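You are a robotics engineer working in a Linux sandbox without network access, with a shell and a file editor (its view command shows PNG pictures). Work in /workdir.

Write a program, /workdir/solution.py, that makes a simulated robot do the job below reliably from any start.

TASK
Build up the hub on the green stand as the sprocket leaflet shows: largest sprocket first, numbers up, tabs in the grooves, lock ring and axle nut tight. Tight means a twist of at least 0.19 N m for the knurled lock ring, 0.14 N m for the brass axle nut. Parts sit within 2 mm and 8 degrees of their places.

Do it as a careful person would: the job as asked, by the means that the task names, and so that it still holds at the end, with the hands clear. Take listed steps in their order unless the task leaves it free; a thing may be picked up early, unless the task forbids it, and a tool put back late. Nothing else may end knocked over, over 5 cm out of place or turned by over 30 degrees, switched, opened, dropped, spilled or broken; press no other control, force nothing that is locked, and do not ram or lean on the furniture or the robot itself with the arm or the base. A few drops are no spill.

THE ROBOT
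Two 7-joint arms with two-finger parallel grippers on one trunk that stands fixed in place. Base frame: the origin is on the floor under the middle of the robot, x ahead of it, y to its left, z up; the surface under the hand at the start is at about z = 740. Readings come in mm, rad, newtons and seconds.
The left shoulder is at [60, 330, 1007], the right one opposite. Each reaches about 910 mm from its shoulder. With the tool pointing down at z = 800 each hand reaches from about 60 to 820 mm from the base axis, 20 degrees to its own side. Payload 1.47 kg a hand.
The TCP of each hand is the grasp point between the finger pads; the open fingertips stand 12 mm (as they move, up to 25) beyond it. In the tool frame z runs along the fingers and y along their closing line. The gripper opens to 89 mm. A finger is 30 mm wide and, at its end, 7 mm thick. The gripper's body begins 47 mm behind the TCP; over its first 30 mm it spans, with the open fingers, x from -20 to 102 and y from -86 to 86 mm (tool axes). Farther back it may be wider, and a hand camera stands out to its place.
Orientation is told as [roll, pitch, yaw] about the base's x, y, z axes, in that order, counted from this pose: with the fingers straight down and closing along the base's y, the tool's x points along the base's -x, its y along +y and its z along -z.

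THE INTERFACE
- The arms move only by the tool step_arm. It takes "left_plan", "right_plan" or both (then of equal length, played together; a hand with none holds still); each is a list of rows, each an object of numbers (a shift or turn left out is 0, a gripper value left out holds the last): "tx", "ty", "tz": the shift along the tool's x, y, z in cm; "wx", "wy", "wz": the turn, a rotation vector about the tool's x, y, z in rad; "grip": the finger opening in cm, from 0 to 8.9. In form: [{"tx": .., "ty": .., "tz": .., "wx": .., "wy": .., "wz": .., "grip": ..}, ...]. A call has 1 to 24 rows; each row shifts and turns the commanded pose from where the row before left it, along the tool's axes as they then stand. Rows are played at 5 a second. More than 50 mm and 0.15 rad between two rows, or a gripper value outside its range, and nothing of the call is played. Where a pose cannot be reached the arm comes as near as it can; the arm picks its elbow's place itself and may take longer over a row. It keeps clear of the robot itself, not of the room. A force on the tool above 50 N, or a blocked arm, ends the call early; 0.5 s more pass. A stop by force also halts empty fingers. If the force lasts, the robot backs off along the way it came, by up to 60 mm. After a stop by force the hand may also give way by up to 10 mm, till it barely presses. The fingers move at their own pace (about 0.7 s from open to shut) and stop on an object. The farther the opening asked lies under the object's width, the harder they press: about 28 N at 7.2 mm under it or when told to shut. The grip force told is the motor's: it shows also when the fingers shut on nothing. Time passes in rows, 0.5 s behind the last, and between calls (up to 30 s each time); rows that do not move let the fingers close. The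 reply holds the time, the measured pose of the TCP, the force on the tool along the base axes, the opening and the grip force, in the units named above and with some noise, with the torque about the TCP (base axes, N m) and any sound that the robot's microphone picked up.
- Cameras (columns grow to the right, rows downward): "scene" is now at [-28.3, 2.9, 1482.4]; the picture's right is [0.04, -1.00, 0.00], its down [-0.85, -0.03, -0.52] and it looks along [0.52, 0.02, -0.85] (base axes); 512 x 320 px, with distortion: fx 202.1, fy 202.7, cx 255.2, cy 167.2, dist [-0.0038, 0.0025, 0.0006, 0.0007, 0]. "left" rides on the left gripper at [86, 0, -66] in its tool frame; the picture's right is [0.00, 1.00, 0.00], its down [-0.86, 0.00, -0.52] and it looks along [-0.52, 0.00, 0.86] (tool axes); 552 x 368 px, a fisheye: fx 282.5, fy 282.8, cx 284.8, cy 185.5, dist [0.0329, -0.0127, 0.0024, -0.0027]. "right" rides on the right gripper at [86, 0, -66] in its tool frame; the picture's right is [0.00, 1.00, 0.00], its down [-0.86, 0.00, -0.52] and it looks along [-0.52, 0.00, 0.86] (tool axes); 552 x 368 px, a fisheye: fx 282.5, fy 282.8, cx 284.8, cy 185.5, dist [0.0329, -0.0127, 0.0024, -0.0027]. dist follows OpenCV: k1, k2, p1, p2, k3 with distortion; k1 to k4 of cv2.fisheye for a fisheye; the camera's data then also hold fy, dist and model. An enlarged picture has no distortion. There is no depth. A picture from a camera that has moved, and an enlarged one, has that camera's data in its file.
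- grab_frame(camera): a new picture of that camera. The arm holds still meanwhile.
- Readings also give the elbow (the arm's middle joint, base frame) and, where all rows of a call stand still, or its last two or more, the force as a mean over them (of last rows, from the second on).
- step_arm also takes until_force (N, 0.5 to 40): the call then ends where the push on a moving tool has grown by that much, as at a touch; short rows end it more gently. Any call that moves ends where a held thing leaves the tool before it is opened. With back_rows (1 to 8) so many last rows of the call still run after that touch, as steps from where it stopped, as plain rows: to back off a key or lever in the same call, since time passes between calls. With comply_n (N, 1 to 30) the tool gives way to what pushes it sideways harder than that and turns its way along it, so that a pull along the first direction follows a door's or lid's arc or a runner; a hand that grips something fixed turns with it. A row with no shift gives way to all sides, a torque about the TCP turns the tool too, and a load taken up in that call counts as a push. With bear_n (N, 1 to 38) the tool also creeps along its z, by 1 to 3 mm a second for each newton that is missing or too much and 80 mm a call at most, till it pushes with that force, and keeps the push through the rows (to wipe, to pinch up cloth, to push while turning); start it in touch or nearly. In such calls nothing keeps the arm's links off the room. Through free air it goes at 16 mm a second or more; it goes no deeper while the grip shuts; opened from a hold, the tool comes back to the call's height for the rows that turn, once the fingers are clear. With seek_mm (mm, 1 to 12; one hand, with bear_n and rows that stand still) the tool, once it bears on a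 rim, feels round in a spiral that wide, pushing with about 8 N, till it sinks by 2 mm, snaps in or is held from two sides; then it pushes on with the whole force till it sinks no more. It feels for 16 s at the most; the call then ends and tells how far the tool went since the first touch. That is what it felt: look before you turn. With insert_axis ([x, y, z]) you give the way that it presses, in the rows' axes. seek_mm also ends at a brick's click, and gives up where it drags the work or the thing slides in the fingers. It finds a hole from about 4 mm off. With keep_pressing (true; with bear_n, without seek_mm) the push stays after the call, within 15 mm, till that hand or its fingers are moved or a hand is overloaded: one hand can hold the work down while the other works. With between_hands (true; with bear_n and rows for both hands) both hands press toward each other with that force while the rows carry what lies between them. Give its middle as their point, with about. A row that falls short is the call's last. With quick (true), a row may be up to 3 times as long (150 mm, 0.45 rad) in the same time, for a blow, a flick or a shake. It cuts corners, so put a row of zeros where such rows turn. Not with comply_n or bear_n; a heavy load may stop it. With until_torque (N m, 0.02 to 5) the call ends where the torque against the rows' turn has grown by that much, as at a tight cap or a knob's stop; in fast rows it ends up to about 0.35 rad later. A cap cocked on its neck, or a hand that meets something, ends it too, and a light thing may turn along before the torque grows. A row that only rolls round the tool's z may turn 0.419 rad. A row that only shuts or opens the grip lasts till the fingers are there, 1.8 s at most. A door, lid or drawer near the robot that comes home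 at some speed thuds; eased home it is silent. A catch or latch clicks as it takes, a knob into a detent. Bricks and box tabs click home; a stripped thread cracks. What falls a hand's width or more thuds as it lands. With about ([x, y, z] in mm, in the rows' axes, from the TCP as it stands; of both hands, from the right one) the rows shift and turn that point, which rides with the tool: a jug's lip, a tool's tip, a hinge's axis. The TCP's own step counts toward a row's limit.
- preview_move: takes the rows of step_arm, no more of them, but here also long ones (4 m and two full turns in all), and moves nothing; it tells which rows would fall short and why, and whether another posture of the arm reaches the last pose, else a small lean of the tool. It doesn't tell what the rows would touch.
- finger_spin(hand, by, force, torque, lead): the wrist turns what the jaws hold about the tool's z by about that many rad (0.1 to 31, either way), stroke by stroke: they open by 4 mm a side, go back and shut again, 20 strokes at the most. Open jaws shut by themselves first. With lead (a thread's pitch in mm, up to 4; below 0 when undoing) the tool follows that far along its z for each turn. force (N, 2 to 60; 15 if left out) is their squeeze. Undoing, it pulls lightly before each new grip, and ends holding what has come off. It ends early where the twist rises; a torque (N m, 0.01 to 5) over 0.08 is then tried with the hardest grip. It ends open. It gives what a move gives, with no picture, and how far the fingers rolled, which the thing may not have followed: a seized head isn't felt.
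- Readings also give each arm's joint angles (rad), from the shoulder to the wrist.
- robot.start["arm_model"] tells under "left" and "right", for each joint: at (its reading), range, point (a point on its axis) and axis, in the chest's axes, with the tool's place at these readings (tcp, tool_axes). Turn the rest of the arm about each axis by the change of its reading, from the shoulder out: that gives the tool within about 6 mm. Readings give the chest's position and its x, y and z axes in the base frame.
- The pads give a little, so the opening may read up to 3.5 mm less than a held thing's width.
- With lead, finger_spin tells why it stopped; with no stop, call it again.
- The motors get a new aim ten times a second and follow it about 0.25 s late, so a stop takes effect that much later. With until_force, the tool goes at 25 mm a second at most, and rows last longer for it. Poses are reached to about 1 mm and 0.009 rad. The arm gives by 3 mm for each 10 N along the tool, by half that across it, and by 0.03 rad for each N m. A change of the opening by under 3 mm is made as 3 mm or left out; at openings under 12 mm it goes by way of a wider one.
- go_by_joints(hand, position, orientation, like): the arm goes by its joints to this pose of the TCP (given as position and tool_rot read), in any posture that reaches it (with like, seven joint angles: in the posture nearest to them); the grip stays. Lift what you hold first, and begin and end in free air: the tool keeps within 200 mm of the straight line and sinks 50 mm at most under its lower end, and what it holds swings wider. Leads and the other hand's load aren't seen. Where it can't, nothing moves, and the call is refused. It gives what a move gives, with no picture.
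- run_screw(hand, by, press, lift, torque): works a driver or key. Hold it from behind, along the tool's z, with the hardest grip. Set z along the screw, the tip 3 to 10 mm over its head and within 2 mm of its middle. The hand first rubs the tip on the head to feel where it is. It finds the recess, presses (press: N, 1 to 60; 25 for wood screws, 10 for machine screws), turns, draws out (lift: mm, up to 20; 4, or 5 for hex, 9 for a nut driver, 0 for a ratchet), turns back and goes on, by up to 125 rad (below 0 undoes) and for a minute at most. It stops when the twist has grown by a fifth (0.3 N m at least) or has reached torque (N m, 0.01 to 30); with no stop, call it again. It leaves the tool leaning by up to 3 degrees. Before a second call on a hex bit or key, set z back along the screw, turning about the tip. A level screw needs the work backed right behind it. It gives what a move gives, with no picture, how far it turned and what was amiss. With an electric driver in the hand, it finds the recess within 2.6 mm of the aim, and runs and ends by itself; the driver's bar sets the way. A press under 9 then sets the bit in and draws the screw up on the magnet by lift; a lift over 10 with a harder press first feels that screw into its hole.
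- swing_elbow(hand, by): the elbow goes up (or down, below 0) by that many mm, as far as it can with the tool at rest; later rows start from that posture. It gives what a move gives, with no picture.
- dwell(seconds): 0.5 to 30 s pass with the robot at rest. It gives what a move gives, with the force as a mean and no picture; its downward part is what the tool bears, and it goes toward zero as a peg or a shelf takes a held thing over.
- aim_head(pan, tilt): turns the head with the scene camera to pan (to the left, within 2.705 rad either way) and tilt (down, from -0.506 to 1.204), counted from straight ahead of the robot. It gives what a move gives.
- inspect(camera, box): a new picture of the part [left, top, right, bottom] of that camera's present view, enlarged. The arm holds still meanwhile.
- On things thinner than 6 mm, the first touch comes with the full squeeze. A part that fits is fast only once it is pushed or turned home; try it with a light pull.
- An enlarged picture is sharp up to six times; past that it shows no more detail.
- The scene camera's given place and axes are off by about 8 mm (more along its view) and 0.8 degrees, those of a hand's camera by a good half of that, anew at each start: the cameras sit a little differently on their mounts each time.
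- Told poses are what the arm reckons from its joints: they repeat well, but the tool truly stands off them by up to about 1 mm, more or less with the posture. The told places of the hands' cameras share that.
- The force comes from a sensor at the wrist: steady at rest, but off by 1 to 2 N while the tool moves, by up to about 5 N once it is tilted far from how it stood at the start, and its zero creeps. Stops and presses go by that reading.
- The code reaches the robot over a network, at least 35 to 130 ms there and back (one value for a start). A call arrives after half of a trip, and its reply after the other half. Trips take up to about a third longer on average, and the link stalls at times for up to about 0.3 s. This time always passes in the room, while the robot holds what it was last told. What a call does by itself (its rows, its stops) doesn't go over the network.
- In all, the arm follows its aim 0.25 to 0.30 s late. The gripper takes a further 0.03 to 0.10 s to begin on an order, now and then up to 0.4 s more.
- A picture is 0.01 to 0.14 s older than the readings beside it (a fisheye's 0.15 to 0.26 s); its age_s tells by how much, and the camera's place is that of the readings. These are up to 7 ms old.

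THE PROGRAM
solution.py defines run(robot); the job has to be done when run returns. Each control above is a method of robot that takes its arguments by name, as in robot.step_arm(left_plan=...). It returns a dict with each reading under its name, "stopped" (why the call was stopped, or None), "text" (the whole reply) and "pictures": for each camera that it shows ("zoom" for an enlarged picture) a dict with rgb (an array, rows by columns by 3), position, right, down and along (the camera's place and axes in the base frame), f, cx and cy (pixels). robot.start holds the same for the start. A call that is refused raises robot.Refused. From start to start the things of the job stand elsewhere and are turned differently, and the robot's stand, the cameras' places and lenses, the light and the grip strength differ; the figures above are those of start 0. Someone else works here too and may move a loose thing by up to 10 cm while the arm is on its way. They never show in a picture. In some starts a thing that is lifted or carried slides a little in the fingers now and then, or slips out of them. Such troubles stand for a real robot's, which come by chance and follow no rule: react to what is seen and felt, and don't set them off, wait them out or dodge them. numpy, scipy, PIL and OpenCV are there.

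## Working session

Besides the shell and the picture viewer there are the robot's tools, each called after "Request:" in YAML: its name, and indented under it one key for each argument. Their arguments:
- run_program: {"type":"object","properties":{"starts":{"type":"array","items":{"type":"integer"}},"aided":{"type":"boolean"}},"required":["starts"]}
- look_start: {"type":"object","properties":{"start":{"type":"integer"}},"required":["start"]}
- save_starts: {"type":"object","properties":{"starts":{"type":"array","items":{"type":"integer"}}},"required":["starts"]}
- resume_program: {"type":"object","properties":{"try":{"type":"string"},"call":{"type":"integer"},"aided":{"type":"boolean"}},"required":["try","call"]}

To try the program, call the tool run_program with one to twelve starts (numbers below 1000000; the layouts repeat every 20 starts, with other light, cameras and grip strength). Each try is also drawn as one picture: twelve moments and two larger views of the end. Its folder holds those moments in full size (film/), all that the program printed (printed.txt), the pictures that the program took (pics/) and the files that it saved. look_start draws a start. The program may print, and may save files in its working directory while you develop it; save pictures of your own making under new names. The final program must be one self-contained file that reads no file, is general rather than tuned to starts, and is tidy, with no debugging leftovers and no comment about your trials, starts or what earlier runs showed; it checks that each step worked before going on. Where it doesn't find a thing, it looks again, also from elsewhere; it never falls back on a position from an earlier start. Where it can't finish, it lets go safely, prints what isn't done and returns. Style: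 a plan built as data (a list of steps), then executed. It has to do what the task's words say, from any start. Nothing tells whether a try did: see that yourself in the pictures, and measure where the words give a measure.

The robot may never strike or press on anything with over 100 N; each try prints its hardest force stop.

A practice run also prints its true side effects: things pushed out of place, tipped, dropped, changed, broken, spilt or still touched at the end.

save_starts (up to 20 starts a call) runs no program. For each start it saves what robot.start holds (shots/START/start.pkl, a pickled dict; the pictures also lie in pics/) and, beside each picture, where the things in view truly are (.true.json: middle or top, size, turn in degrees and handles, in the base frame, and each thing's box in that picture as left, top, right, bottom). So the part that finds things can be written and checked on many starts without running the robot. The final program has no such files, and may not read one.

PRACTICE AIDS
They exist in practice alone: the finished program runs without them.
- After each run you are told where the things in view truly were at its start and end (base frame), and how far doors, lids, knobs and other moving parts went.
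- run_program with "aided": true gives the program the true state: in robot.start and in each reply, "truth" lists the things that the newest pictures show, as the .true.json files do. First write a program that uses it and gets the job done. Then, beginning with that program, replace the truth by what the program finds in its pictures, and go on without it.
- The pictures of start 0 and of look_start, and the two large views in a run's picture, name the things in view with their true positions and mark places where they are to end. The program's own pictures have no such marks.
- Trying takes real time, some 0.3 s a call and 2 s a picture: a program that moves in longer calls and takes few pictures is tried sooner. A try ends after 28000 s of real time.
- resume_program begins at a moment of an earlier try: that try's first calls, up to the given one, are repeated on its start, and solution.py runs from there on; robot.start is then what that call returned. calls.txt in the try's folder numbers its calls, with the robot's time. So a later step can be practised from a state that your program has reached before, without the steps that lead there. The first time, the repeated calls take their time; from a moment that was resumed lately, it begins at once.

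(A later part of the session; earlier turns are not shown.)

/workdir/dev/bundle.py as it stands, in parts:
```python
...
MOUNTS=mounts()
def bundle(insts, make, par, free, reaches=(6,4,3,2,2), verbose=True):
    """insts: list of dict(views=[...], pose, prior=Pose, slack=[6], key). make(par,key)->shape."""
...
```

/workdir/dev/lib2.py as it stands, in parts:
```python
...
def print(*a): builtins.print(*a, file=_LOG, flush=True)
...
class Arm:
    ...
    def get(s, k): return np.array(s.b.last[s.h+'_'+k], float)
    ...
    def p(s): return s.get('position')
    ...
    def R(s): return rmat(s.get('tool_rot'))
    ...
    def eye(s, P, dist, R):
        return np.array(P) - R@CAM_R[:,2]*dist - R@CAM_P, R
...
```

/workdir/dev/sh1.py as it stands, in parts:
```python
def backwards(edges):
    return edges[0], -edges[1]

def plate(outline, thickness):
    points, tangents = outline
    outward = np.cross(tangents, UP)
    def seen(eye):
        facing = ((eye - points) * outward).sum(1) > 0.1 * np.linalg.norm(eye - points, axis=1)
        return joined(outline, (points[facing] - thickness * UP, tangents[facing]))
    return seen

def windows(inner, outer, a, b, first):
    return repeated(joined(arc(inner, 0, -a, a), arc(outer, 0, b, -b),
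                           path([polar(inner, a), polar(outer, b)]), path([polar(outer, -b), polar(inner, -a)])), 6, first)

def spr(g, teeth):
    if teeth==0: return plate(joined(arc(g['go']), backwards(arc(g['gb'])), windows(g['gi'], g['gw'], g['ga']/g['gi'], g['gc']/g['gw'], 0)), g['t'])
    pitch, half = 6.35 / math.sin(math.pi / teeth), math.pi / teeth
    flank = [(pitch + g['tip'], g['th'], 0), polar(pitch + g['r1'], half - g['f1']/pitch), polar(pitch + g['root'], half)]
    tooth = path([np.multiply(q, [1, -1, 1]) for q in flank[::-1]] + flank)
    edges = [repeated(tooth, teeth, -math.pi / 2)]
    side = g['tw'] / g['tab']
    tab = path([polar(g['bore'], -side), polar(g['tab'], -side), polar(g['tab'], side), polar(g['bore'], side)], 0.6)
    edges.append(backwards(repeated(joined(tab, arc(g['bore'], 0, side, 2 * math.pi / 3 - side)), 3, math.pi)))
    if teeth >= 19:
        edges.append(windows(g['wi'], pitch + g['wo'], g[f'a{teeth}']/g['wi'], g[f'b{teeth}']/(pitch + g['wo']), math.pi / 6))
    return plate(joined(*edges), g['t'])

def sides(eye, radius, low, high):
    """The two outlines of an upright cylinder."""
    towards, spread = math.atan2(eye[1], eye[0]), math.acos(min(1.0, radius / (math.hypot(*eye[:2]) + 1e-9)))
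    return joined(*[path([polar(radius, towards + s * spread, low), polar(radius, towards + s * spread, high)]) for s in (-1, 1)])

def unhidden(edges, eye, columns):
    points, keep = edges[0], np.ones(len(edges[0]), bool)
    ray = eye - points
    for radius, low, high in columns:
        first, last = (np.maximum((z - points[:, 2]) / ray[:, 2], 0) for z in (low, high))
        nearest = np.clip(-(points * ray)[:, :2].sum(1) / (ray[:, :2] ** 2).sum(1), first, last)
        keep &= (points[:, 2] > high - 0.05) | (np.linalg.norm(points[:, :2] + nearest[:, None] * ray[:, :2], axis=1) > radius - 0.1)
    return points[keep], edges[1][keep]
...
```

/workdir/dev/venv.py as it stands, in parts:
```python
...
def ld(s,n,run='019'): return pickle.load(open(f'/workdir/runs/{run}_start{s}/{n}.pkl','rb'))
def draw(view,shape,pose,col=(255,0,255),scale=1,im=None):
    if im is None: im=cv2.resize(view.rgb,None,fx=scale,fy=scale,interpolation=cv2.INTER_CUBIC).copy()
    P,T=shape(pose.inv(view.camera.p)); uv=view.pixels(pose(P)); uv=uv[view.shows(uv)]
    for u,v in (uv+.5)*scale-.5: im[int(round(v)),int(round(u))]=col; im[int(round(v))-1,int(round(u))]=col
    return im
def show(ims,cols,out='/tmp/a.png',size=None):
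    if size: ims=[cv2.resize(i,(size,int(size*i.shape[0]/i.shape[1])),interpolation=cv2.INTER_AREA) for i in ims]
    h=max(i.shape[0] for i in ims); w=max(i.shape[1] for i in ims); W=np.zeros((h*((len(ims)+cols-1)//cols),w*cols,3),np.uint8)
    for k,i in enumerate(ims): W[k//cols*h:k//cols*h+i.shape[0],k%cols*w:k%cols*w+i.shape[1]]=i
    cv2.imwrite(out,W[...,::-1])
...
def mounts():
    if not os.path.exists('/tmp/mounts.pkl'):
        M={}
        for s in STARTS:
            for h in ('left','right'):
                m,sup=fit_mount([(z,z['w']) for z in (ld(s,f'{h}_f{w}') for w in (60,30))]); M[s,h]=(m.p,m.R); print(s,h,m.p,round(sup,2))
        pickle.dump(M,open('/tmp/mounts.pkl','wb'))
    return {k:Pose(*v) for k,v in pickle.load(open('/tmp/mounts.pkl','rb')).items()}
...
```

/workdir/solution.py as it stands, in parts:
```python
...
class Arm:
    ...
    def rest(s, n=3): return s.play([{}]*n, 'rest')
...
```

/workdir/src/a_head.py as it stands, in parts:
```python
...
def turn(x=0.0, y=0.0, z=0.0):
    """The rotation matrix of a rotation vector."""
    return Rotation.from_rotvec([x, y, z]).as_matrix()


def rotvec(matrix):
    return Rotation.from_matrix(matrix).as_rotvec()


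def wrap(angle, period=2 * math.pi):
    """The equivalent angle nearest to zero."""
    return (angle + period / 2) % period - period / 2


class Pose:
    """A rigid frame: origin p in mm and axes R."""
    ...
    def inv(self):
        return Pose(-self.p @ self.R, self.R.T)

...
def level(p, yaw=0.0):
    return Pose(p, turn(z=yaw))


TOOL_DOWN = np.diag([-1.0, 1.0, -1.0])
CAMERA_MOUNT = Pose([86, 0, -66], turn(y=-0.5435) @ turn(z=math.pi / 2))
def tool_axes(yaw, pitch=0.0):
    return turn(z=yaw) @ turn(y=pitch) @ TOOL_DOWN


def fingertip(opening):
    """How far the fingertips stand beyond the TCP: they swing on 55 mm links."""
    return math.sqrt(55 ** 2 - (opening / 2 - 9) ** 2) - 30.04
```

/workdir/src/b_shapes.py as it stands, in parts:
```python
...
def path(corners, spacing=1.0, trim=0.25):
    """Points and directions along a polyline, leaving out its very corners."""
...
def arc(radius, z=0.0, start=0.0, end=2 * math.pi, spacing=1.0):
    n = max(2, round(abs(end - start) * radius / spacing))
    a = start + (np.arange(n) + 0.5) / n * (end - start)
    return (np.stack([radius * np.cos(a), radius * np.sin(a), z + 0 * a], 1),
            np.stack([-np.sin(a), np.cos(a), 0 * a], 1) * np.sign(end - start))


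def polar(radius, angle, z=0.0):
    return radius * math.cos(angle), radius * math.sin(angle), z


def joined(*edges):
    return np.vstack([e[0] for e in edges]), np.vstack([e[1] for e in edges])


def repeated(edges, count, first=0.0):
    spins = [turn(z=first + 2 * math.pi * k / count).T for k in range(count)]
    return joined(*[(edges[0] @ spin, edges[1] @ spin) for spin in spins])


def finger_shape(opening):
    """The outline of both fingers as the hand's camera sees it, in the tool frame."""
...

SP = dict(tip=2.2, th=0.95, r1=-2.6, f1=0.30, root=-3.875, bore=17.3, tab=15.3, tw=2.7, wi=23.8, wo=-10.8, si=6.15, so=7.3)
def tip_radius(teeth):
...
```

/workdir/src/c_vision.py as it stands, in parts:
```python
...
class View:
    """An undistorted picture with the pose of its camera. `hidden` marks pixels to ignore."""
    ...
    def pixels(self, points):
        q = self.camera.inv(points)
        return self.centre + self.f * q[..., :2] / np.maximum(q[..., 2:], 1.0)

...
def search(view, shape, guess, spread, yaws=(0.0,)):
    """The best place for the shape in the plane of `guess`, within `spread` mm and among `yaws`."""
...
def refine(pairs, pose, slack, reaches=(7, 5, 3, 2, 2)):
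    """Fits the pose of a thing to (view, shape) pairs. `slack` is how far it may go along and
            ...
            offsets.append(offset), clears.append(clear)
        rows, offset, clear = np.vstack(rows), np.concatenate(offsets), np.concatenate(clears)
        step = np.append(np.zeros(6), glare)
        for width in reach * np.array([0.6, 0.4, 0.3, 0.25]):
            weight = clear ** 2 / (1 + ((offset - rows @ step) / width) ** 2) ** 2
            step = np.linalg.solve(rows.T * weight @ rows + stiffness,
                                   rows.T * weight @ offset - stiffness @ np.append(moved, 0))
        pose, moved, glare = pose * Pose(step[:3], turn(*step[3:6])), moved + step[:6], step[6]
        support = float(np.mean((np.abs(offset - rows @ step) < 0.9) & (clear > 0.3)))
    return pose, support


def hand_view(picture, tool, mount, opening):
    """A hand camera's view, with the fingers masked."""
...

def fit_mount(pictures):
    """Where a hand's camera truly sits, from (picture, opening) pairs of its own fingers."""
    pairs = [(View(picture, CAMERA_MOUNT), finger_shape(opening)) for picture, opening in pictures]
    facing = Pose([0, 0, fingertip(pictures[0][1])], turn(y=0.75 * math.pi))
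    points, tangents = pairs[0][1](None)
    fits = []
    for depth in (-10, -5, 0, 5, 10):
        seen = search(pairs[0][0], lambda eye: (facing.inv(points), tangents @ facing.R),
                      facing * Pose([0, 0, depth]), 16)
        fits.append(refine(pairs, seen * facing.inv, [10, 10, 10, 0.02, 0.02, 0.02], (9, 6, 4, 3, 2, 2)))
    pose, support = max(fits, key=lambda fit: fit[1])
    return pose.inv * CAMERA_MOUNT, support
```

View /tmp/a.png

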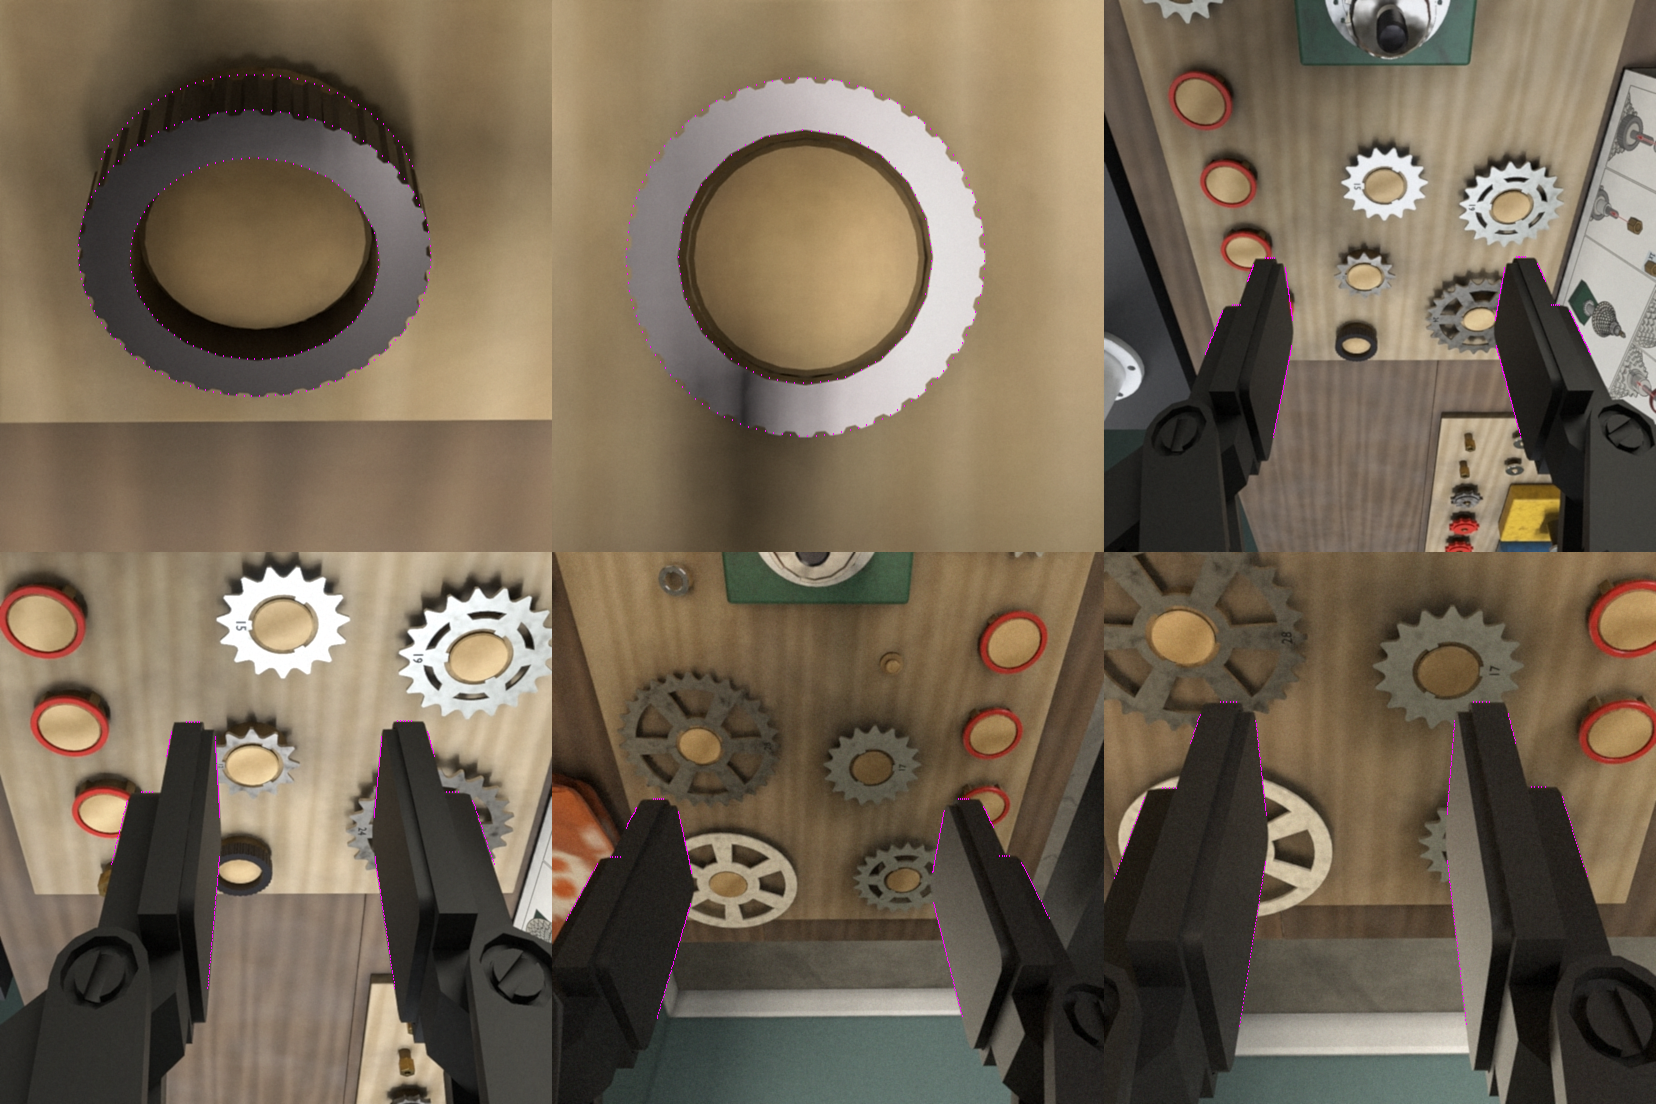

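```bash
cd /workdir; python3 - <<'E'
s=open('src/b_shapes.py').read()
i=s.index("SP = dict(")
s=s[:i].rstrip()+'''


def backwards(edges):
    return edges[0], -edges[1]


def sides(eye, radius, low, high):
    """The two outlines of an upright cylinder."""
    towards, spread = math.atan2(eye[1], eye[0]), math.acos(radius / max(radius, math.hypot(*eye[:2])))
    return joined(*[path([polar(radius, a, low), polar(radius, a, high)]) for a in (towards - spread, towards + spread)])


def unhidden(edges, eye, columns):
    """The edges that no upright column (radius, low, high) on the z axis hides from the eye."""
    points, keep = edges[0], np.ones(len(edges[0]), bool)
    ray = eye - points
    for radius, low, high in columns:
        first, last = (np.maximum((z - points[:, 2]) / ray[:, 2], 0) for z in (low, high))
        nearest = np.clip(-(points * ray)[:, :2].sum(1) / (ray[:, :2] ** 2).sum(1), first, last)
        passing = np.linalg.norm(points[:, :2] + nearest[:, None] * ray[:, :2], axis=1)
        keep &= (points[:, 2] > high - 0.05) | (passing > radius - 0.1)
    return points[keep], edges[1][keep]


def plate(outline, thickness, bore=None):
    """A flat part: its outline (material on the left), and the foot of the walls that face the eye."""
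    points, tangents = outline
    outward = np.cross(tangents, UP)

    def seen(eye):
        facing = ((eye - points) * outward).sum(1) > 0.1 * np.linalg.norm(eye - points, axis=1)
        return joined(outline, (points[facing] - thickness * UP, tangents[facing]), *([bore] if bore else []))
    return seen


def windows(inner, outer, inner_angle, first):
    """Six windows between spokes."""
    a, b = inner_angle, math.radians(20.85)
    return repeated(joined(arc(inner, 0, -a, a), path([polar(inner, a), polar(outer, b)]),
                           arc(outer, 0, b, -b), path([polar(outer, -b), polar(inner, -a)])), 6, first)


def pitch_radius(teeth):
    return 6.35 / math.sin(math.pi / teeth)


def sprocket_shape(teeth):
    """A sprocket with its number and a tab towards -x and a tooth towards -y."""
    pitch, half, tab = pitch_radius(teeth), math.pi / teeth, 0.167
    flank = [(pitch + 2.25, 0.83, 0), polar(pitch - 3.27, half - 2.07 / pitch), polar(pitch - 4.05, half)]
    tooth = path([np.multiply(q, [1, -1, 1]) for q in flank[::-1]] + flank)
    third = joined(path([polar(17.5, -tab), polar(15.6, -tab), polar(15.6, tab), polar(17.5, tab)], 0.6),
                   arc(17.5, 0, tab, 2 * math.pi / 3 - tab))
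    edges = [repeated(tooth, teeth, -math.pi / 2), backwards(repeated(third, 3, math.pi))]
    if teeth >= 19:
        edges.append(windows(23.43, pitch - 10.7, math.radians(15.73), math.pi / 6))
    return plate(joined(*edges), 1.9)


def guard_shape():
    return plate(joined(arc(61.5), backwards(arc(17.45)), windows(27.8, 51.7, math.radians(17.8), 0)), 1.9)


def ring_shape(outer, inner, height):
    spacing = min(1.0, outer / 16)
    flat = plate(arc(outer, spacing=spacing), height, arc(inner, spacing=spacing))
    return lambda eye: joined(flat(eye), sides(eye, outer, -height, 0)) if height > 5 else flat(eye)


def nut_shape():
    """The nut with two of its flats facing along x."""
    return plate(path([polar(9.66, math.pi / 6 + k * math.pi / 3) for k in range(7)], 0.5), 9.0, arc(5.26, spacing=0.5))


# The hub's frame lies on top of the grooved body, with a groove towards -x.
SHOULDER, THREAD_TOP, AXLE_TOP = -37.6, 10.6, 36.2
HUB_COLUMNS = [(4.85, THREAD_TOP, AXLE_TOP - 1), (15, 0, THREAD_TOP - 1), (17, SHOULDER, 0), (20.4, -42.7, SHOULDER)]


def hub_shape():
    half, hole = 0.2, arc(1.11, -42.66, spacing=0.7)
    groove = joined(*[path([polar(16.96, a, -37.3), polar(16.96, a, -1)]) for a in (-half, half)])
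    land = arc(16.96, 0, half, 2 * math.pi / 3 - half)
    fixed = joined(arc(28.7, -42.66), repeated((hole[0] + [24.2, 0, 0], hole[1]), 18, math.pi / 2), arc(20.4, -37.3),
                   repeated(joined(groove, land), 3, math.pi), arc(13.24, 10.77), arc(3.85, 36.28))
    return lambda eye: unhidden(joined(fixed, sides(eye, 16.96, -37.3, 0), sides(eye, 4.85, 19, 35)), eye, HUB_COLUMNS)
'''
open('src/b_shapes.py','w').write(s)
s=open('src/c_vision.py').read()
i=s.index("    fits = []\n    for depth")
s=s[:i]+'''    best, jitter = (Pose(), 0.0), np.random.default_rng(0)
    for depth in range(-12, 13, 3):
        seen = search(pairs[0][0], lambda eye: (facing.inv(points), tangents @ facing.R),
                      facing * Pose([0, 0, depth]), 16)
        for k in range(5):
            start = (seen if k < 3 else best[0] * facing) * Pose(jitter.normal(0, 0.3, 3), turn(*jitter.normal(0, 0.01, 3)))
            fit = refine(pairs, start * facing.inv, [10, 10, 10, 0.02, 0.02, 0.02], (6, 4, 3, 2, 2, 1.5))
            best = max(best, fit, key=lambda f: f[1])
    return best[0].inv * CAMERA_MOUNT, best[1]
'''
s=s.replace("support = float(np.mean((np.abs(offset - rows @ step) < 0.9) & (clear > 0.3)))","support = float(np.mean(np.exp(-0.5 * (offset - rows @ step) ** 2) * (clear > 0.3)))")
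open('src/c_vision.py','w').write(s)
E
cat > /tmp/v.py <<'E'
exec(open('/workdir/dev/bundle.py').read())
for (s,h),m0 in MOUNTS.items():
  out=[]
  for ws in ((60,30),(30,60,89)):
    m,sup=fit_mount([(z,z['w']) for z in (ld(s,f'{h}_f{w}') for w in ws)]); 
    e=[]
    for n in ('hubv90','hubv180','hubp'):
        z=ld(s,h+'_'+n); v=hand_view(z,Pose(*z['tcp']),m,z['w']); p0=level([*ld(s,'pin')[h],875.6]); p,su=refine([(v,hub_shape())],search(v,hub_shape(),p0,4),[3,3,3,.004,.004,.1]); e.append(p.p-p0.p)
    out.append(f"{sup:.2f} {np.round(e,1).ravel()}")
  print(s,h[0],*out)
E
time python3 /tmp/v.py
```

```text
0 l 0.92 [-0.5 -0.7  0.2  0.4 -0.5  0.3 -0.2  0.   0.5] 0.88 [-0.3 -0.6  0.1  0.3 -0.4  0.2 -0.1  0.1  0.4]
0 r 0.97 [-0.2  0.2  0.2  0.1 -0.2  0.  -0.3  0.1  0.3] 0.94 [-0.2  0.6  0.2  0.5 -0.2  0.1 -0.1  0.5  0.3]
1 l 0.93 [-0.5 -0.6 -0.1 -0.1 -0.4 -0.2 -0.3 -0.2  0.4] 0.92 [-0.5 -0.7  0.   0.  -0.3 -0.1 -0.3 -0.3  0.5]
1 r 0.83 [-0.1  1.4 -0.4  1.9  0.1 -0.5  1.   1.3 -0. ] 0.87 [ 0.1 -0.4 -0.5 -0.2 -0.1 -0.4  0.2 -0.5 -0.1]
4 l 0.95 [-0.2 -0.  -0.7  0.2 -0.  -0.6 -0.3 -0.  -0.3] 0.94 [-0.1  0.1 -0.7  0.1 -0.  -0.7 -0.3  0.  -0.4]
4 r 0.94 [-0.2  0.3  0.2 -0.2  0.1 -0.2 -0.7  0.2 -0. ] 0.93 [-0.2  0.6  0.1  0.1  0.1 -0.3 -0.4  0.5 -0.2]
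5 l 0.94 [-0.4  0.3 -0.3  0.2  0.3 -0.4 -0.6  0.  -0.1] 0.90 [-0.5 -0.1 -0.4  0.5  0.3 -0.4 -0.5 -0.4 -0.2]
5 r 0.96 [ 0.   0.   0.   0.2 -0.1 -0.  -0.1 -0.   0.4] 0.94 [ 0.   0.1 -0.   0.2 -0.1 -0.   0.   0.   0.4]
6 l 0.92 [-0.6  0.5 -0.1 -0.7  0.1 -0.1 -0.9 -0.2  0.3] 0.91 [-0.6  0.2  0.1 -0.4  0.   0.1 -0.9 -0.4  0.4]
6 r 0.96 [-0.1  0.2 -0.5  0.1 -0.2 -0.7 -0.2  0.3 -0.7] 0.93 [-0.1  0.5 -0.5  0.4 -0.1 -0.7 -0.1  0.7 -0.7]
8 l 0.88 [-0.4  0.7 -0.4 -0.6 -0.3 -0.5 -0.6 -0.  -1.5] 0.84 [-0.3  1.1 -0.3 -1.  -0.3 -0.3 -0.7  0.5 -1.3]
8 r 0.96 [-0.   0.  -0.5  0.2 -0.1 -0.5 -0.5  0.4 -0.6] 0.95 [-0.1  0.1 -0.6  0.3 -0.  -0.6 -0.4  0.6 -0.6]
10 l 0.93 [-0.4  0.1  0.  -0.   0.  -0.1 -0.5  0.   0.2] 0.90 [-0.3 -0.2 -0.1  0.3  0.1 -0.1 -0.2 -0.2  0.2]
10 r 0.97 [-0.2 -0.1  0.6 -0.2  0.   0.7 -0.1  0.1  1. ] 0.95 [-0.2 -0.2  0.6 -0.3  0.   0.8 -0.2 -0.1  1.1]
12 l 0.96 [-0.6 -0.3  0.3 -0.  -0.2  0.4 -0.5  0.7  0. ] 0.92 [-0.5 -0.7  0.2  0.3 -0.1  0.4 -0.2  0.3 -0.1]
12 r 0.94 [-0.6 -0.3 -0.9 -0.9  0.1 -0.1 -0.5 -0.3  0. ] 0.92 [-0.5 -0.3 -0.7 -0.9 -0.   0.1 -0.5 -0.4  0.2]
real	0m24.313s
user	0m23.923s
sys	0m0.576s
```

```bash
cd /workdir; cat > /tmp/v.py <<'E'
exec(open('/workdir/dev/bundle.py').read())
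for s,h in ((1,'right'),(8,'left'),(0,'right')):
  for w in (89,60,30):
    z=ld(s,f'{h}_f{w}'); print(s,h,z['w'],z.get('age_s'),[round(fit_mount([(z,z['w']+d)])[1],2) for d in (-.8,-.4,0,.4,.8)],fit_mount([(z,z['w'])])[0].p)
z=ld(1,'right_f30'); m,_=fit_mount([(z,z['w'])])
show([draw(View(z,m),finger_shape(z['w']),Pose(),scale=3)[450:1450,200:1300]],1)
E
time python3 /tmp/v.py; grep -n "right" runs/019_start1/log.txt | head -8 | cut -c1-170
```

```text
1 right 88.9 0.212 [0.95, 0.95, 0.95, 0.94, 0.94] [ 94.72  -3.94 -69.67]
1 right 59.5 0.237 [0.95, 0.95, 0.96, 0.97, 0.97] [ 94.24  -3.7  -69.47]
1 right 30.1 0.225 [0.93, 0.95, 0.95, 0.92, 0.88] [ 94.66  -4.04 -70.74]
8 left 88.8 0.236 [0.85, 0.84, 0.82, 0.8, 0.78] [ 81.43   0.12 -59.02]
8 left 59.5 0.24 [0.93, 0.96, 0.95, 0.91, 0.86] [ 81.24  -0.05 -58.73]
8 left 29.5 0.243 [0.71, 0.78, 0.91, 0.93, 0.82] [ 81.17   0.2  -57.94]
0 right 88.8 0.201 [0.93, 0.93, 0.93, 0.93, 0.93] [ 83.16   0.13 -66.1 ]
0 right 60.0 0.205 [0.96, 0.96, 0.96, 0.95, 0.93] [ 83.26   0.32 -66.17]
0 right 30.1 0.203 [0.97, 0.98, 0.98, 0.96, 0.92] [ 83.36   0.18 -66.31]
1:jump right t=2.6 p[ 280.8 -480.1 1020.1] e[ 0.8 -0.1  0.1] er[-0.  4.  2.] F[-0.2  0.1  0.2] T[-0.01 -0.03 -0.01] w=88.9 gf=0.1  
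35:move right t=64.6 p[385.6  -1.4 980. ] e[ 0.6 -1.4  0. ] er[-2. -2.  0.] F[-0.5 -0.5  0.3] T[ 0.08 -0.06  0.  ] w=88.9 gf=0.0  
36: right t=66.6 p[385.4  -0.2 979.9] e[ 0.4 -0.2 -0.1] er[-3.  0.  0.] F[-0.6 -0.4  0.2] T[ 0.05 -0.09  0.  ] w=88.9 gf=0.1  
37: right t=68.2 p[385.5  -0.2 979.9] e[ 0.5 -0.2 -0.1] er[-3.  0.  0.] F[-0.6 -0.4  0.3] T[ 0.06 -0.08 -0.01] w=30.1 gf=0.0  
38: right t=69.8 p[385.5  -0.2 979.9] e[ 0.5 -0.2 -0.1] er[-3.  0.  0.] F[-0.7 -0.3  0.4] T[ 0.05 -0.09  0.  ] w=59.5 gf=0.0  
39:move right t=71.3 p[385.3  60.2 945.3] e[0.3 0.2 0.3] er[-3.  0.  0.] F[-0.6 -0.2  0.2] T[ 0.03 -0.08  0.  ] w=88.9 gf=0.1  
40:move right t=74.7 p[385.5  59.9 945.2] e[ 0.5 -0.1  0.2] er[-2. -2.  2.] F[-0.4 -0.3  0.4] T[ 0.05 -0.06 -0.01] w=88.9 gf=0.1  
41:move right t=76.0 p[385.2  60.3 888.8] e[ 0.2  0.3 -0.5] er[-4. -0.  2.] F[-0.7 -0.6  0.2] T[ 0.09 -0.08  0.  ] w=88.9 gf=0.0  
real	0m22.083s
user	0m21.137s
sys	0m1.136s
```

View /tmp/a.png

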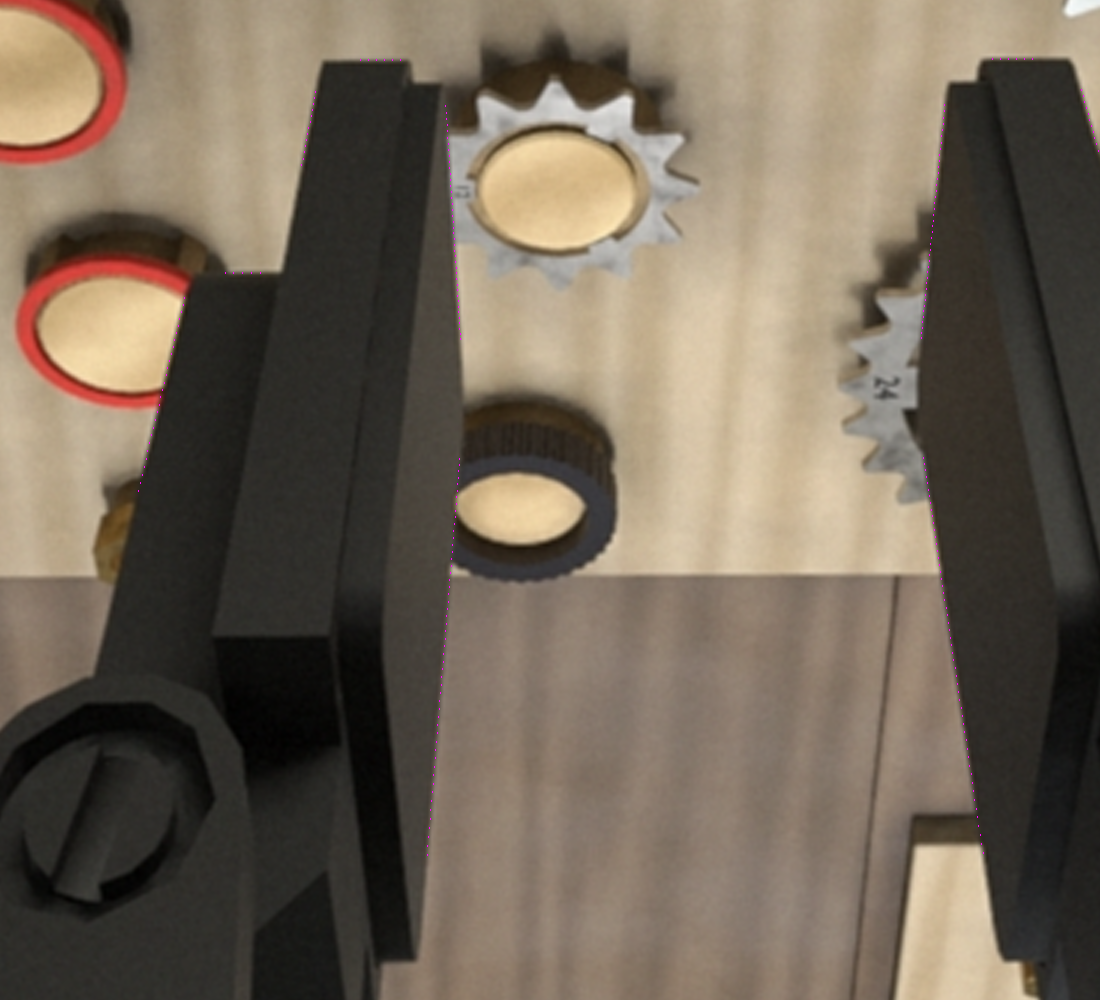

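```bash
cd /workdir; cat > /tmp/v.py <<'E'
exec(open('/workdir/dev/bundle.py').read())
for s,h in ((1,'right'),(8,'left'),(0,'right'),(6,'left')):
  for w in (89,60,30):
    z=ld(s,f'{h}_f{w}'); m,su=fit_mount([(z,z['w'])]); print(s,h,z['w'],z['box'],z['f'],z['cx'],z['cy'],z['rgb'].shape,round(su,2),'P',m.inv([0,0,20]),rotvec(CAMERA_MOUNT.R.T@m.R)*1000)
  print(z['lens'])
E
time python3 /tmp/v.py
```

```text
1 right 88.9 [99, 0, 471, 368] 301.3 275.4 278.9 (552, 552, 3) 0.95 P [  4.09  33.81 125.97] [-7.01 -0.52  2.61]
1 right 59.5 [147, 92, 423, 368] 447.0 275.3 176.3 (552, 552, 3) 0.96 P [  4.07  33.67 125.49] [-5.58 -2.01  3.5 ]
1 right 30.1 [189, 164, 381, 356] 689.9 275.2 58.2 (552, 552, 3) 0.95 P [  4.14  33.91 126.66] [-1.35 -0.12  2.43]
{'f': 282.5, 'fy': 282.8, 'cx': 284.8, 'cy': 185.5, 'dist': array([ 0.03, -0.01,  0.  , -0.  ]), 'model': 'fisheye'}
8 left 88.8 [99, 0, 471, 368] 301.3 275.4 278.9 (552, 552, 3) 0.82 P [ -0.73  29.06 109.68] [ 2.08  3.8  -6.61]
8 left 59.5 [147, 92, 423, 368] 447.0 275.3 176.3 (552, 552, 3) 0.95 P [ -0.64  28.97 109.35] [ 1.4   4.11 -8.56]
8 left 29.5 [189, 164, 381, 356] 689.9 275.2 58.2 (552, 552, 3) 0.91 P [ -0.63  28.81 108.78] [-3.21  1.6  -8.84]
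{'f': 282.5, 'fy': 282.8, 'cx': 284.8, 'cy': 185.5, 'dist': array([ 0.03, -0.01,  0.  , -0.  ]), 'model': 'fisheye'}
0 right 88.8 [99, 0, 471, 368] 301.3 275.4 278.9 (552, 552, 3) 0.93 P [  0.9   26.68 116.69] [ 0.26 -8.7   0.35]
0 right 60.0 [147, 92, 423, 368] 447.0 275.3 176.3 (552, 552, 3) 0.96 P [  0.77  26.89 116.77] [ 1.62 -8.42  4.04]
0 right 30.1 [189, 164, 381, 356] 689.9 275.2 58.2 (552, 552, 3) 0.98 P [  0.79  26.85 116.95] [ 1.2  -7.4   4.07]
{'f': 282.5, 'fy': 282.8, 'cx': 284.8, 'cy': 185.5, 'dist': array([ 0.03, -0.01,  0.  , -0.  ]), 'model': 'fisheye'}
6 left 88.8 [99, 0, 471, 368] 301.3 275.4 278.9 (552, 552, 3) 0.95 P [ -2.78  29.21 126.27] [ 8.   -1.76  1.75]
6 left 59.6 [147, 92, 423, 368] 447.0 275.3 176.3 (552, 552, 3) 0.96 P [ -2.72  29.17 126.05] [5.3  4.21 0.88]
6 left 29.6 [189, 164, 381, 356] 689.9 275.2 58.2 (552, 552, 3) 0.91 P [ -2.69  29.05 125.58] [1.1  2.19 0.86]
{'f': 282.5, 'fy': 282.8, 'cx': 284.8, 'cy': 185.5, 'dist': array([ 0.03, -0.01,  0.  , -0.  ]), 'model': 'fisheye'}
real	0m4.821s
user	0m4.772s
sys	0m0.252s
```

```bash
cd /workdir; cat > /tmp/v.py <<'E'
exec(open('/workdir/dev/bundle.py').read())
E={}
for (s,h),m0 in MOUNTS.items():
  F={w:fit_mount([(z,z['w'])])[0] for w,z in ((w,ld(s,f'{h}_f{w}')) for w in (89,60,30))}
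  def avg(ws):
    R=Rotation.from_matrix([F[w].R for w in ws]).mean().as_matrix(); q=np.mean([F[w].inv([0,0,20]) for w in ws],0); return Pose(np.array([0,0,20])-R@q,R)
  C={str(ws):avg(ws) for ws in ((89,),(60,),(30,),(89,60),(89,60,30))}
  C['j']=fit_mount([(z,z['w']) for z in (ld(s,f'{h}_f{w}') for w in (60,89))])[0]
  for k,m in C.items():
    for n in ('hubv90','hubv180','hubp'):
        z=ld(s,h+'_'+n); v=hand_view(z,Pose(*z['tcp']),m,z['w']); p0=level([*ld(s,'pin')[h],875.6]); p,su=refine([(v,hub_shape())],search(v,hub_shape(),p0,4),[3,3,3,.004,.004,.1]); E.setdefault(k,{}).setdefault((h,n),[]).append(p.p-p0.p)
  MOUNTS[s,h]=C['(89, 60, 30)']
pickle.dump({k:(m.p,m.R) for k,m in MOUNTS.items()},open('/tmp/mounts.pkl','wb'))
for k,e in E.items():
    a=np.array(list(e.values())); print(k,'rms',np.sqrt((a**2).mean((0,1))),'sd',np.sqrt(a.var(1).mean(0)),'max',abs(a).max((0,1)))
print({k:np.mean(v,0) for k,v in E['(89, 60, 30)'].items()})
E
time python3 /tmp/v.py
```

```text
(89,) rms [0.37 0.55 0.61] sd [0.28 0.45 0.6 ] max [1.18 2.   1.37]
(60,) rms [0.37 0.32 0.47] sd [0.21 0.29 0.45] max [0.77 0.66 1.3 ]
(30,) rms [0.4  0.35 0.52] sd [0.3  0.33 0.51] max [0.85 0.94 1.85]
(89, 60) rms [0.32 0.35 0.51] sd [0.19 0.3  0.49] max [0.65 0.86 1.23]
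(89, 60, 30) rms [0.32 0.31 0.48] sd [0.19 0.28 0.47] max [0.62 0.88 1.37]
j rms [0.39 0.46 0.48] sd [0.31 0.41 0.45] max [0.82 1.16 1.23]
{('left', 'hubv90'): array([-0.39, -0.18, -0.11]), ('left', 'hubv180'): array([ 0.11, -0.08, -0.08]), ('left', 'hubp'): array([-0.39, -0.1 , -0.03]), ('right', 'hubv90'): array([-0.16,  0.17, -0.18]), ('right', 'hubv180'): array([ 0.07, -0.04, -0.16]), ('right', 'hubp'): array([-0.19,  0.23,  0.04])}
real	0m35.963s
user	0m34.799s
sys	0m1.360s
```

```bash
cd /workdir; python3 - <<'E'
s=open('src/c_vision.py').read()
i=s.index("def fit_mount(")
s=s[:i]+'''def fit_mount(picture, opening):
    """Where a hand's camera truly sits, from a picture of its own fingers, and how well that fits."""
    view, shape = View(picture, CAMERA_MOUNT), finger_shape(opening)
    facing = Pose([0, 0, fingertip(opening)], turn(y=0.75 * math.pi))
    points, tangents = shape(None)
    best, jitter = (Pose(), 0.0), np.random.default_rng(0)
    for depth in range(-15, 16, 3):
        seen = search(view, lambda eye: (facing.inv(points), tangents @ facing.R), facing * Pose([0, 0, depth]), 18)
        for k in range(5):
            nudge = Pose(jitter.normal(0, 0.3, 3), turn(*jitter.normal(0, 0.01, 3)))
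            start = (seen if k < 3 else best[0] * facing) * nudge * facing.inv
            fit = refine([(view, shape)], start, [10, 10, 10, 0.02, 0.02, 0.02], (6, 4, 3, 2, 2, 1.5))
            best = max(best, fit, key=lambda f: f[1])
    return best[0].inv * CAMERA_MOUNT, best[1]
'''
open('src/c_vision.py','w').write(s)
s=open('src/a_head.py').read()
s=s.replace('''TOOL_DOWN = ''','''def mean_pose(poses):
    return Pose(np.mean([q.p for q in poses], 0), Rotation.from_matrix([q.R for q in poses]).mean().as_matrix())


TOOL_DOWN = ''')
open('src/a_head.py','w').write(s)
E
cat > src/d_robot.py <<'E'


# ---------------------------------------------------------------- the robot

class Trouble(Exception):
    """A step did not go as it should."""


class Link:
    """Calls the robot's controls and keeps the newest reply."""

    def __init__(self, robot):
        self.robot, self.reply = robot, robot.start

    def __call__(self, control, **arguments):
        try:
            self.reply = getattr(self.robot, control)(**arguments)
        except self.robot.Refused as refusal:
            raise Trouble(f"{control} was refused: {refusal}")
        return self.reply


class Head:
    def __init__(self, link):
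        self.link, self.whole = link, link.robot.start["pictures"]["scene"]

    @staticmethod
    def camera(picture):
        return Pose(picture["position"], np.column_stack([picture[k] for k in ("right", "down", "along")]))

    def aim(self, pan, tilt):
        self.link("aim_head", pan=pan, tilt=tilt)
        self.whole = self.link("grab_frame", camera="scene")["pictures"]["scene"]

    def look(self, points=None):
        """An enlarged view of the points, or of all that the camera sees. None if they lie outside it."""
        size = np.array(self.whole["rgb"].shape[1::-1])
        low, high = np.zeros(2), size
        if points is not None:
            uv = View(self.whole, self.camera(self.whole)).pixels(points)
            low, high = np.clip(uv.min(0), 0, size), np.clip(uv.max(0), 0, size)
        if min(high - low) < 12:
            return None
        picture = self.link("inspect", camera="scene", box=[int(v) for v in (*low, *high)])["pictures"]["zoom"]
        return View(picture, self.camera(picture))


class Arm:
    def __init__(self, link, name):
        self.link, self.name, self.side = link, name, 1 if name == "left" else -1
        self.lens, self.model = link.robot.start["pictures"][name], link.robot.start["arm_model"][name]
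        self.mount, self.aim = CAMERA_MOUNT, self.pose

    def reading(self, name):
        return np.array(self.link.reply[f"{self.name}_{name}"], float)

    @property
    def pose(self):
        return Pose(self.reading("position"), Rotation.from_euler("xyz", self.reading("tool_rot")).as_matrix() @ TOOL_DOWN)

    @property
    def opening(self):
        return float(self.reading("grip_width"))

    def heading(self, tool):
        """The tool's yaw, counted so that the wrist never turns through its end stop."""
        middle = 2.4 * self.side
        return middle + wrap(math.atan2(-tool.R[0, 1], tool.R[1, 1]) - middle)

    def rows_to(self, goal, step):
        """Rows along the straight way. They are rounded as the robot rounds them, and each makes up
        for the rounding of the one before, so that `aim` stays the commanded pose."""
        start, rows = self.aim, []
        spin = self.heading(goal) - self.heading(start)
        lean = rotvec((turn(z=spin) @ start.R).T @ goal.R)
        count = math.ceil(max(np.linalg.norm(goal.p - start.p) / step, (abs(spin) + np.linalg.norm(lean)) / 0.14, 0.5))
        for share in np.arange(1, count + 1) / count:
            row = self.aim.inv * Pose(start.p + share * (goal.p - start.p), turn(z=share * spin) @ start.R @ turn(*share * lean))
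            shift, twist = np.round(row.p, 1), np.round(rotvec(row.R), 3)
            rows.append(dict(zip(("tx", "ty", "tz", "wx", "wy", "wz"), map(float, [*shift / 10, *twist]))))
            self.aim = self.aim * Pose(shift, turn(*twist))
        return rows

    def play(self, rows, **stops):
        """Plays the rows and returns why they were stopped, or None."""
        for first in range(0, len(rows), 24):
            stopped = self.link("step_arm", **{f"{self.name}_plan": rows[first:first + 24]}, **stops)["stopped"]
            if stopped:
                return stopped
        return None

    def move(self, *goals, step=45.0, opening=None):
        """Goes through free air, from goal to goal, and comes to rest."""
        rows = [row for goal in goals for row in self.rows_to(goal, step)] + [{}, {}]
        if opening is not None:
            rows[0]["grip"] = round(opening / 10, 2)
        stopped = self.play(rows)
        miss = self.aim.inv * self.pose
        if stopped or np.linalg.norm(miss.p) > 4 or np.linalg.norm(rotvec(miss.R)) > 0.04:
            self.aim = self.pose
            raise Trouble(f"the {self.name} arm did not get there: {stopped or 'out of reach'}")

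    def feel(self, goal, force, step=2.0):
        """Goes towards the goal and tells whether a touch stopped it."""
        start = self.aim
        if not self.play(self.rows_to(goal, step), until_force=force):
            return False
        way = self.aim.p - start.p
        self.aim = Pose(start.p + way * ((self.pose.p - start.p) @ way) / (way @ way), self.aim.R)
        return True

    def grip(self, opening):
        self.play([{"grip": round(opening / 10, 2)}, {}, {}])
        return self.opening

    def posture_for(self, goal):
        """Joint angles that reach the goal with the elbow up and the wrist in the middle of its range."""
        bearing = self.side * -math.atan2(goal.p[1] - self.model["point"][0][1], goal.p[0] - self.model["point"][0][0])
        angles = np.array([bearing + 0.3, 0, -0.3, 1.9, 0, 1.2, wrap(bearing + self.side * self.heading(goal) - math.pi)])
        chest = Pose(self.link.reply["chest position"], np.transpose(self.link.reply["chest axes"]))
        for _ in range(60):
            frame, joints = chest, []
            for angle, at, point, axis in zip(angles, self.model["at"], self.model["point"], self.model["axis"]):
                joints.append((frame(point), frame.R @ axis))
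                frame = frame * Pose(point, turn(*np.multiply(axis, angle - at))) * Pose(np.negative(point))
            tool = frame * Pose(self.model["tcp"], np.transpose(self.model["tool_axes"]))
            slopes = np.array([[*np.cross(axis, tool.p - point), *300 * axis] for point, axis in joints]).T
            slopes[:, 2] = 0
            miss = np.append(goal.p - tool.p, 300 * rotvec(goal.R @ tool.R.T))
            change = slopes.T @ np.linalg.solve(slopes @ slopes.T + 100 * np.eye(6), miss)
            angles += change * min(1.0, 0.3 / (np.abs(change).max() + 1e-9))
        return angles

    @property
    def parking(self):
        return Pose([280, 480 * self.side, 1020], tool_axes(self.side * 1.571))

    def unfold(self):
        """Goes to the parking place by the joints, into the posture that it works in."""
        self.link("go_by_joints", hand=self.name, position=self.parking.p.tolist(),
                  orientation=[0.0, 0.0, self.side * 1.571], like=self.posture_for(self.parking).tolist())
        self.aim = self.parking

    def picture(self, point, radius):
        """An enlarged picture of what lies within `radius` of the point."""
        x, y, z = (self.pose * self.mount).inv(point)
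        height, width = self.lens["rgb"].shape[:2]
        scale = self.lens["f"] * math.atan2(math.hypot(x, y), z) / (math.hypot(x, y) + 1e-9)
        half = float(np.clip(self.lens["f"] * radius / math.hypot(x, y, z), 46, height / 2))
        u = np.clip(self.lens["cx"] + scale * x, half, width - half)
        v = np.clip(self.lens["cy"] + scale * y, half, height - half)
        box = [int(round(edge)) for edge in (u - half, v - half, u + half, v + half)]
        return self.link("inspect", camera=self.name, box=box)["pictures"]["zoom"]

    def look(self, point, radius):
        picture = self.picture(point, radius)
        return hand_view(picture, self.pose, self.mount, self.opening)

    def calibrate(self):
        """Finds the camera's true place on the hand from pictures of the fingers."""
        fits = []
        for opening in (30, 60, 89):
            self.grip(opening)
            picture = self.picture(self.pose([0, 0, fingertip(opening) - 8]), 24 + 0.55 * opening)
            fits.append(fit_mount(picture, self.opening))
        good = [mount for mount, support in fits if support > 0.75]
        if not good:
            raise Trouble(f"the {self.name} camera does not show its fingers clearly")
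        self.mount = mean_pose(good)
E
cat > dev/hooks.py <<'E'


# ======== dev hooks
import builtins, pickle, time as _time
np.set_printoptions(suppress=True, precision=2, linewidth=200)
_LOG = open('log.txt', 'a')
def log(*a): builtins.print(*a, file=_LOG, flush=True)
_N = [0, 0]
_call = Link.__call__
def _logged(self, control, **a):
    _N[0] += 1
    try: r = _call(self, control, **a)
    except Trouble as e: log('#', _N[0], control, 'REFUSED', e); raise
    h = a.get('hand') or ('left' if 'left_plan' in a else 'right' if 'right_plan' in a else None)
    if h:
        extra = {k: v for k, v in a.items() if k not in ('hand', 'left_plan', 'right_plan', 'like', 'position', 'orientation')}
        log(f"#{_N[0]} t={r['time']} {control[:4]} {h[0]} n={len(a.get(h+'_plan', []))} {extra or ''} p{r[h+'_position']} r{r[h+'_tool_rot']} F{r[h+'_wrist_force']} T{r[h+'_torque']} w={r[h+'_grip_width']} gf={r[h+'_finger_force']} q7={r[h+'_joint angles'][6]} {(r['stopped'] or '')[:110]} {r.get('sound', '')}")
        if control == 'finger_spin': log('   ', {k: v for k, v in r.items() if not k.startswith(('left', 'right', 'chest', 'head', 'text', 'pictures', 'truth'))})
    return r
Link.__call__ = _logged
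_vinit = View.__init__
def _vsave(self, picture, camera):
    _vinit(self, picture, camera); self.n = _N[0]
View.__init__ = _vsave
def dump(name, view, **more):
    ok, buf = cv2.imencode('.png', view.rgb)
    pickle.dump(dict(png=buf, f=view.f, cx=view.centre[0], cy=view.centre[1], cam=(view.camera.p, view.camera.R), **more), open(name + '.pkl', 'wb'))
_look = Arm.look
def _looked(self, point, radius):
    v = _look(self, point, radius); dump(f'v{_N[0]:03d}', v, tool=(self.pose.p, self.pose.R), w=self.opening, P=np.array(point), arm=self.name); return v
Arm.look = _looked
_hlook = Head.look
def _hlooked(self, points=None):
    v = _hlook(self, points)
    if v is not None: dump(f'h{_N[0]:03d}', v)
    return v
Head.look = _hlooked
E
cat > dev/e18.py <<'E'
def run(robot):
    link = Link(robot); head = Head(link); arms = [Arm(link, n) for n in ('left', 'right')]
    for a in arms: a.unfold()
    v = head.look()
    g = [t['centre'] for t in link('grab_frame', camera='scene')['truth'] if 'guard' in t['name']][0]
    H = np.array([g[0]-83, g[1]-310, 755.]); pickle.dump(H, open('H.pkl', 'wb'))
    for x0, x1 in ((-240, 10), (-10, 280)):
        for y0 in (-720, -360, 0, 360):
            head.look(H + [(x, y, 0) for x in (x0, x1) for y in (y0-10, y0+370 if y0 < 300 else y0+200)])
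E
cat src/[a-d]_*.py dev/hooks.py dev/e18.py > solution.py
```

```text
(no output)
```

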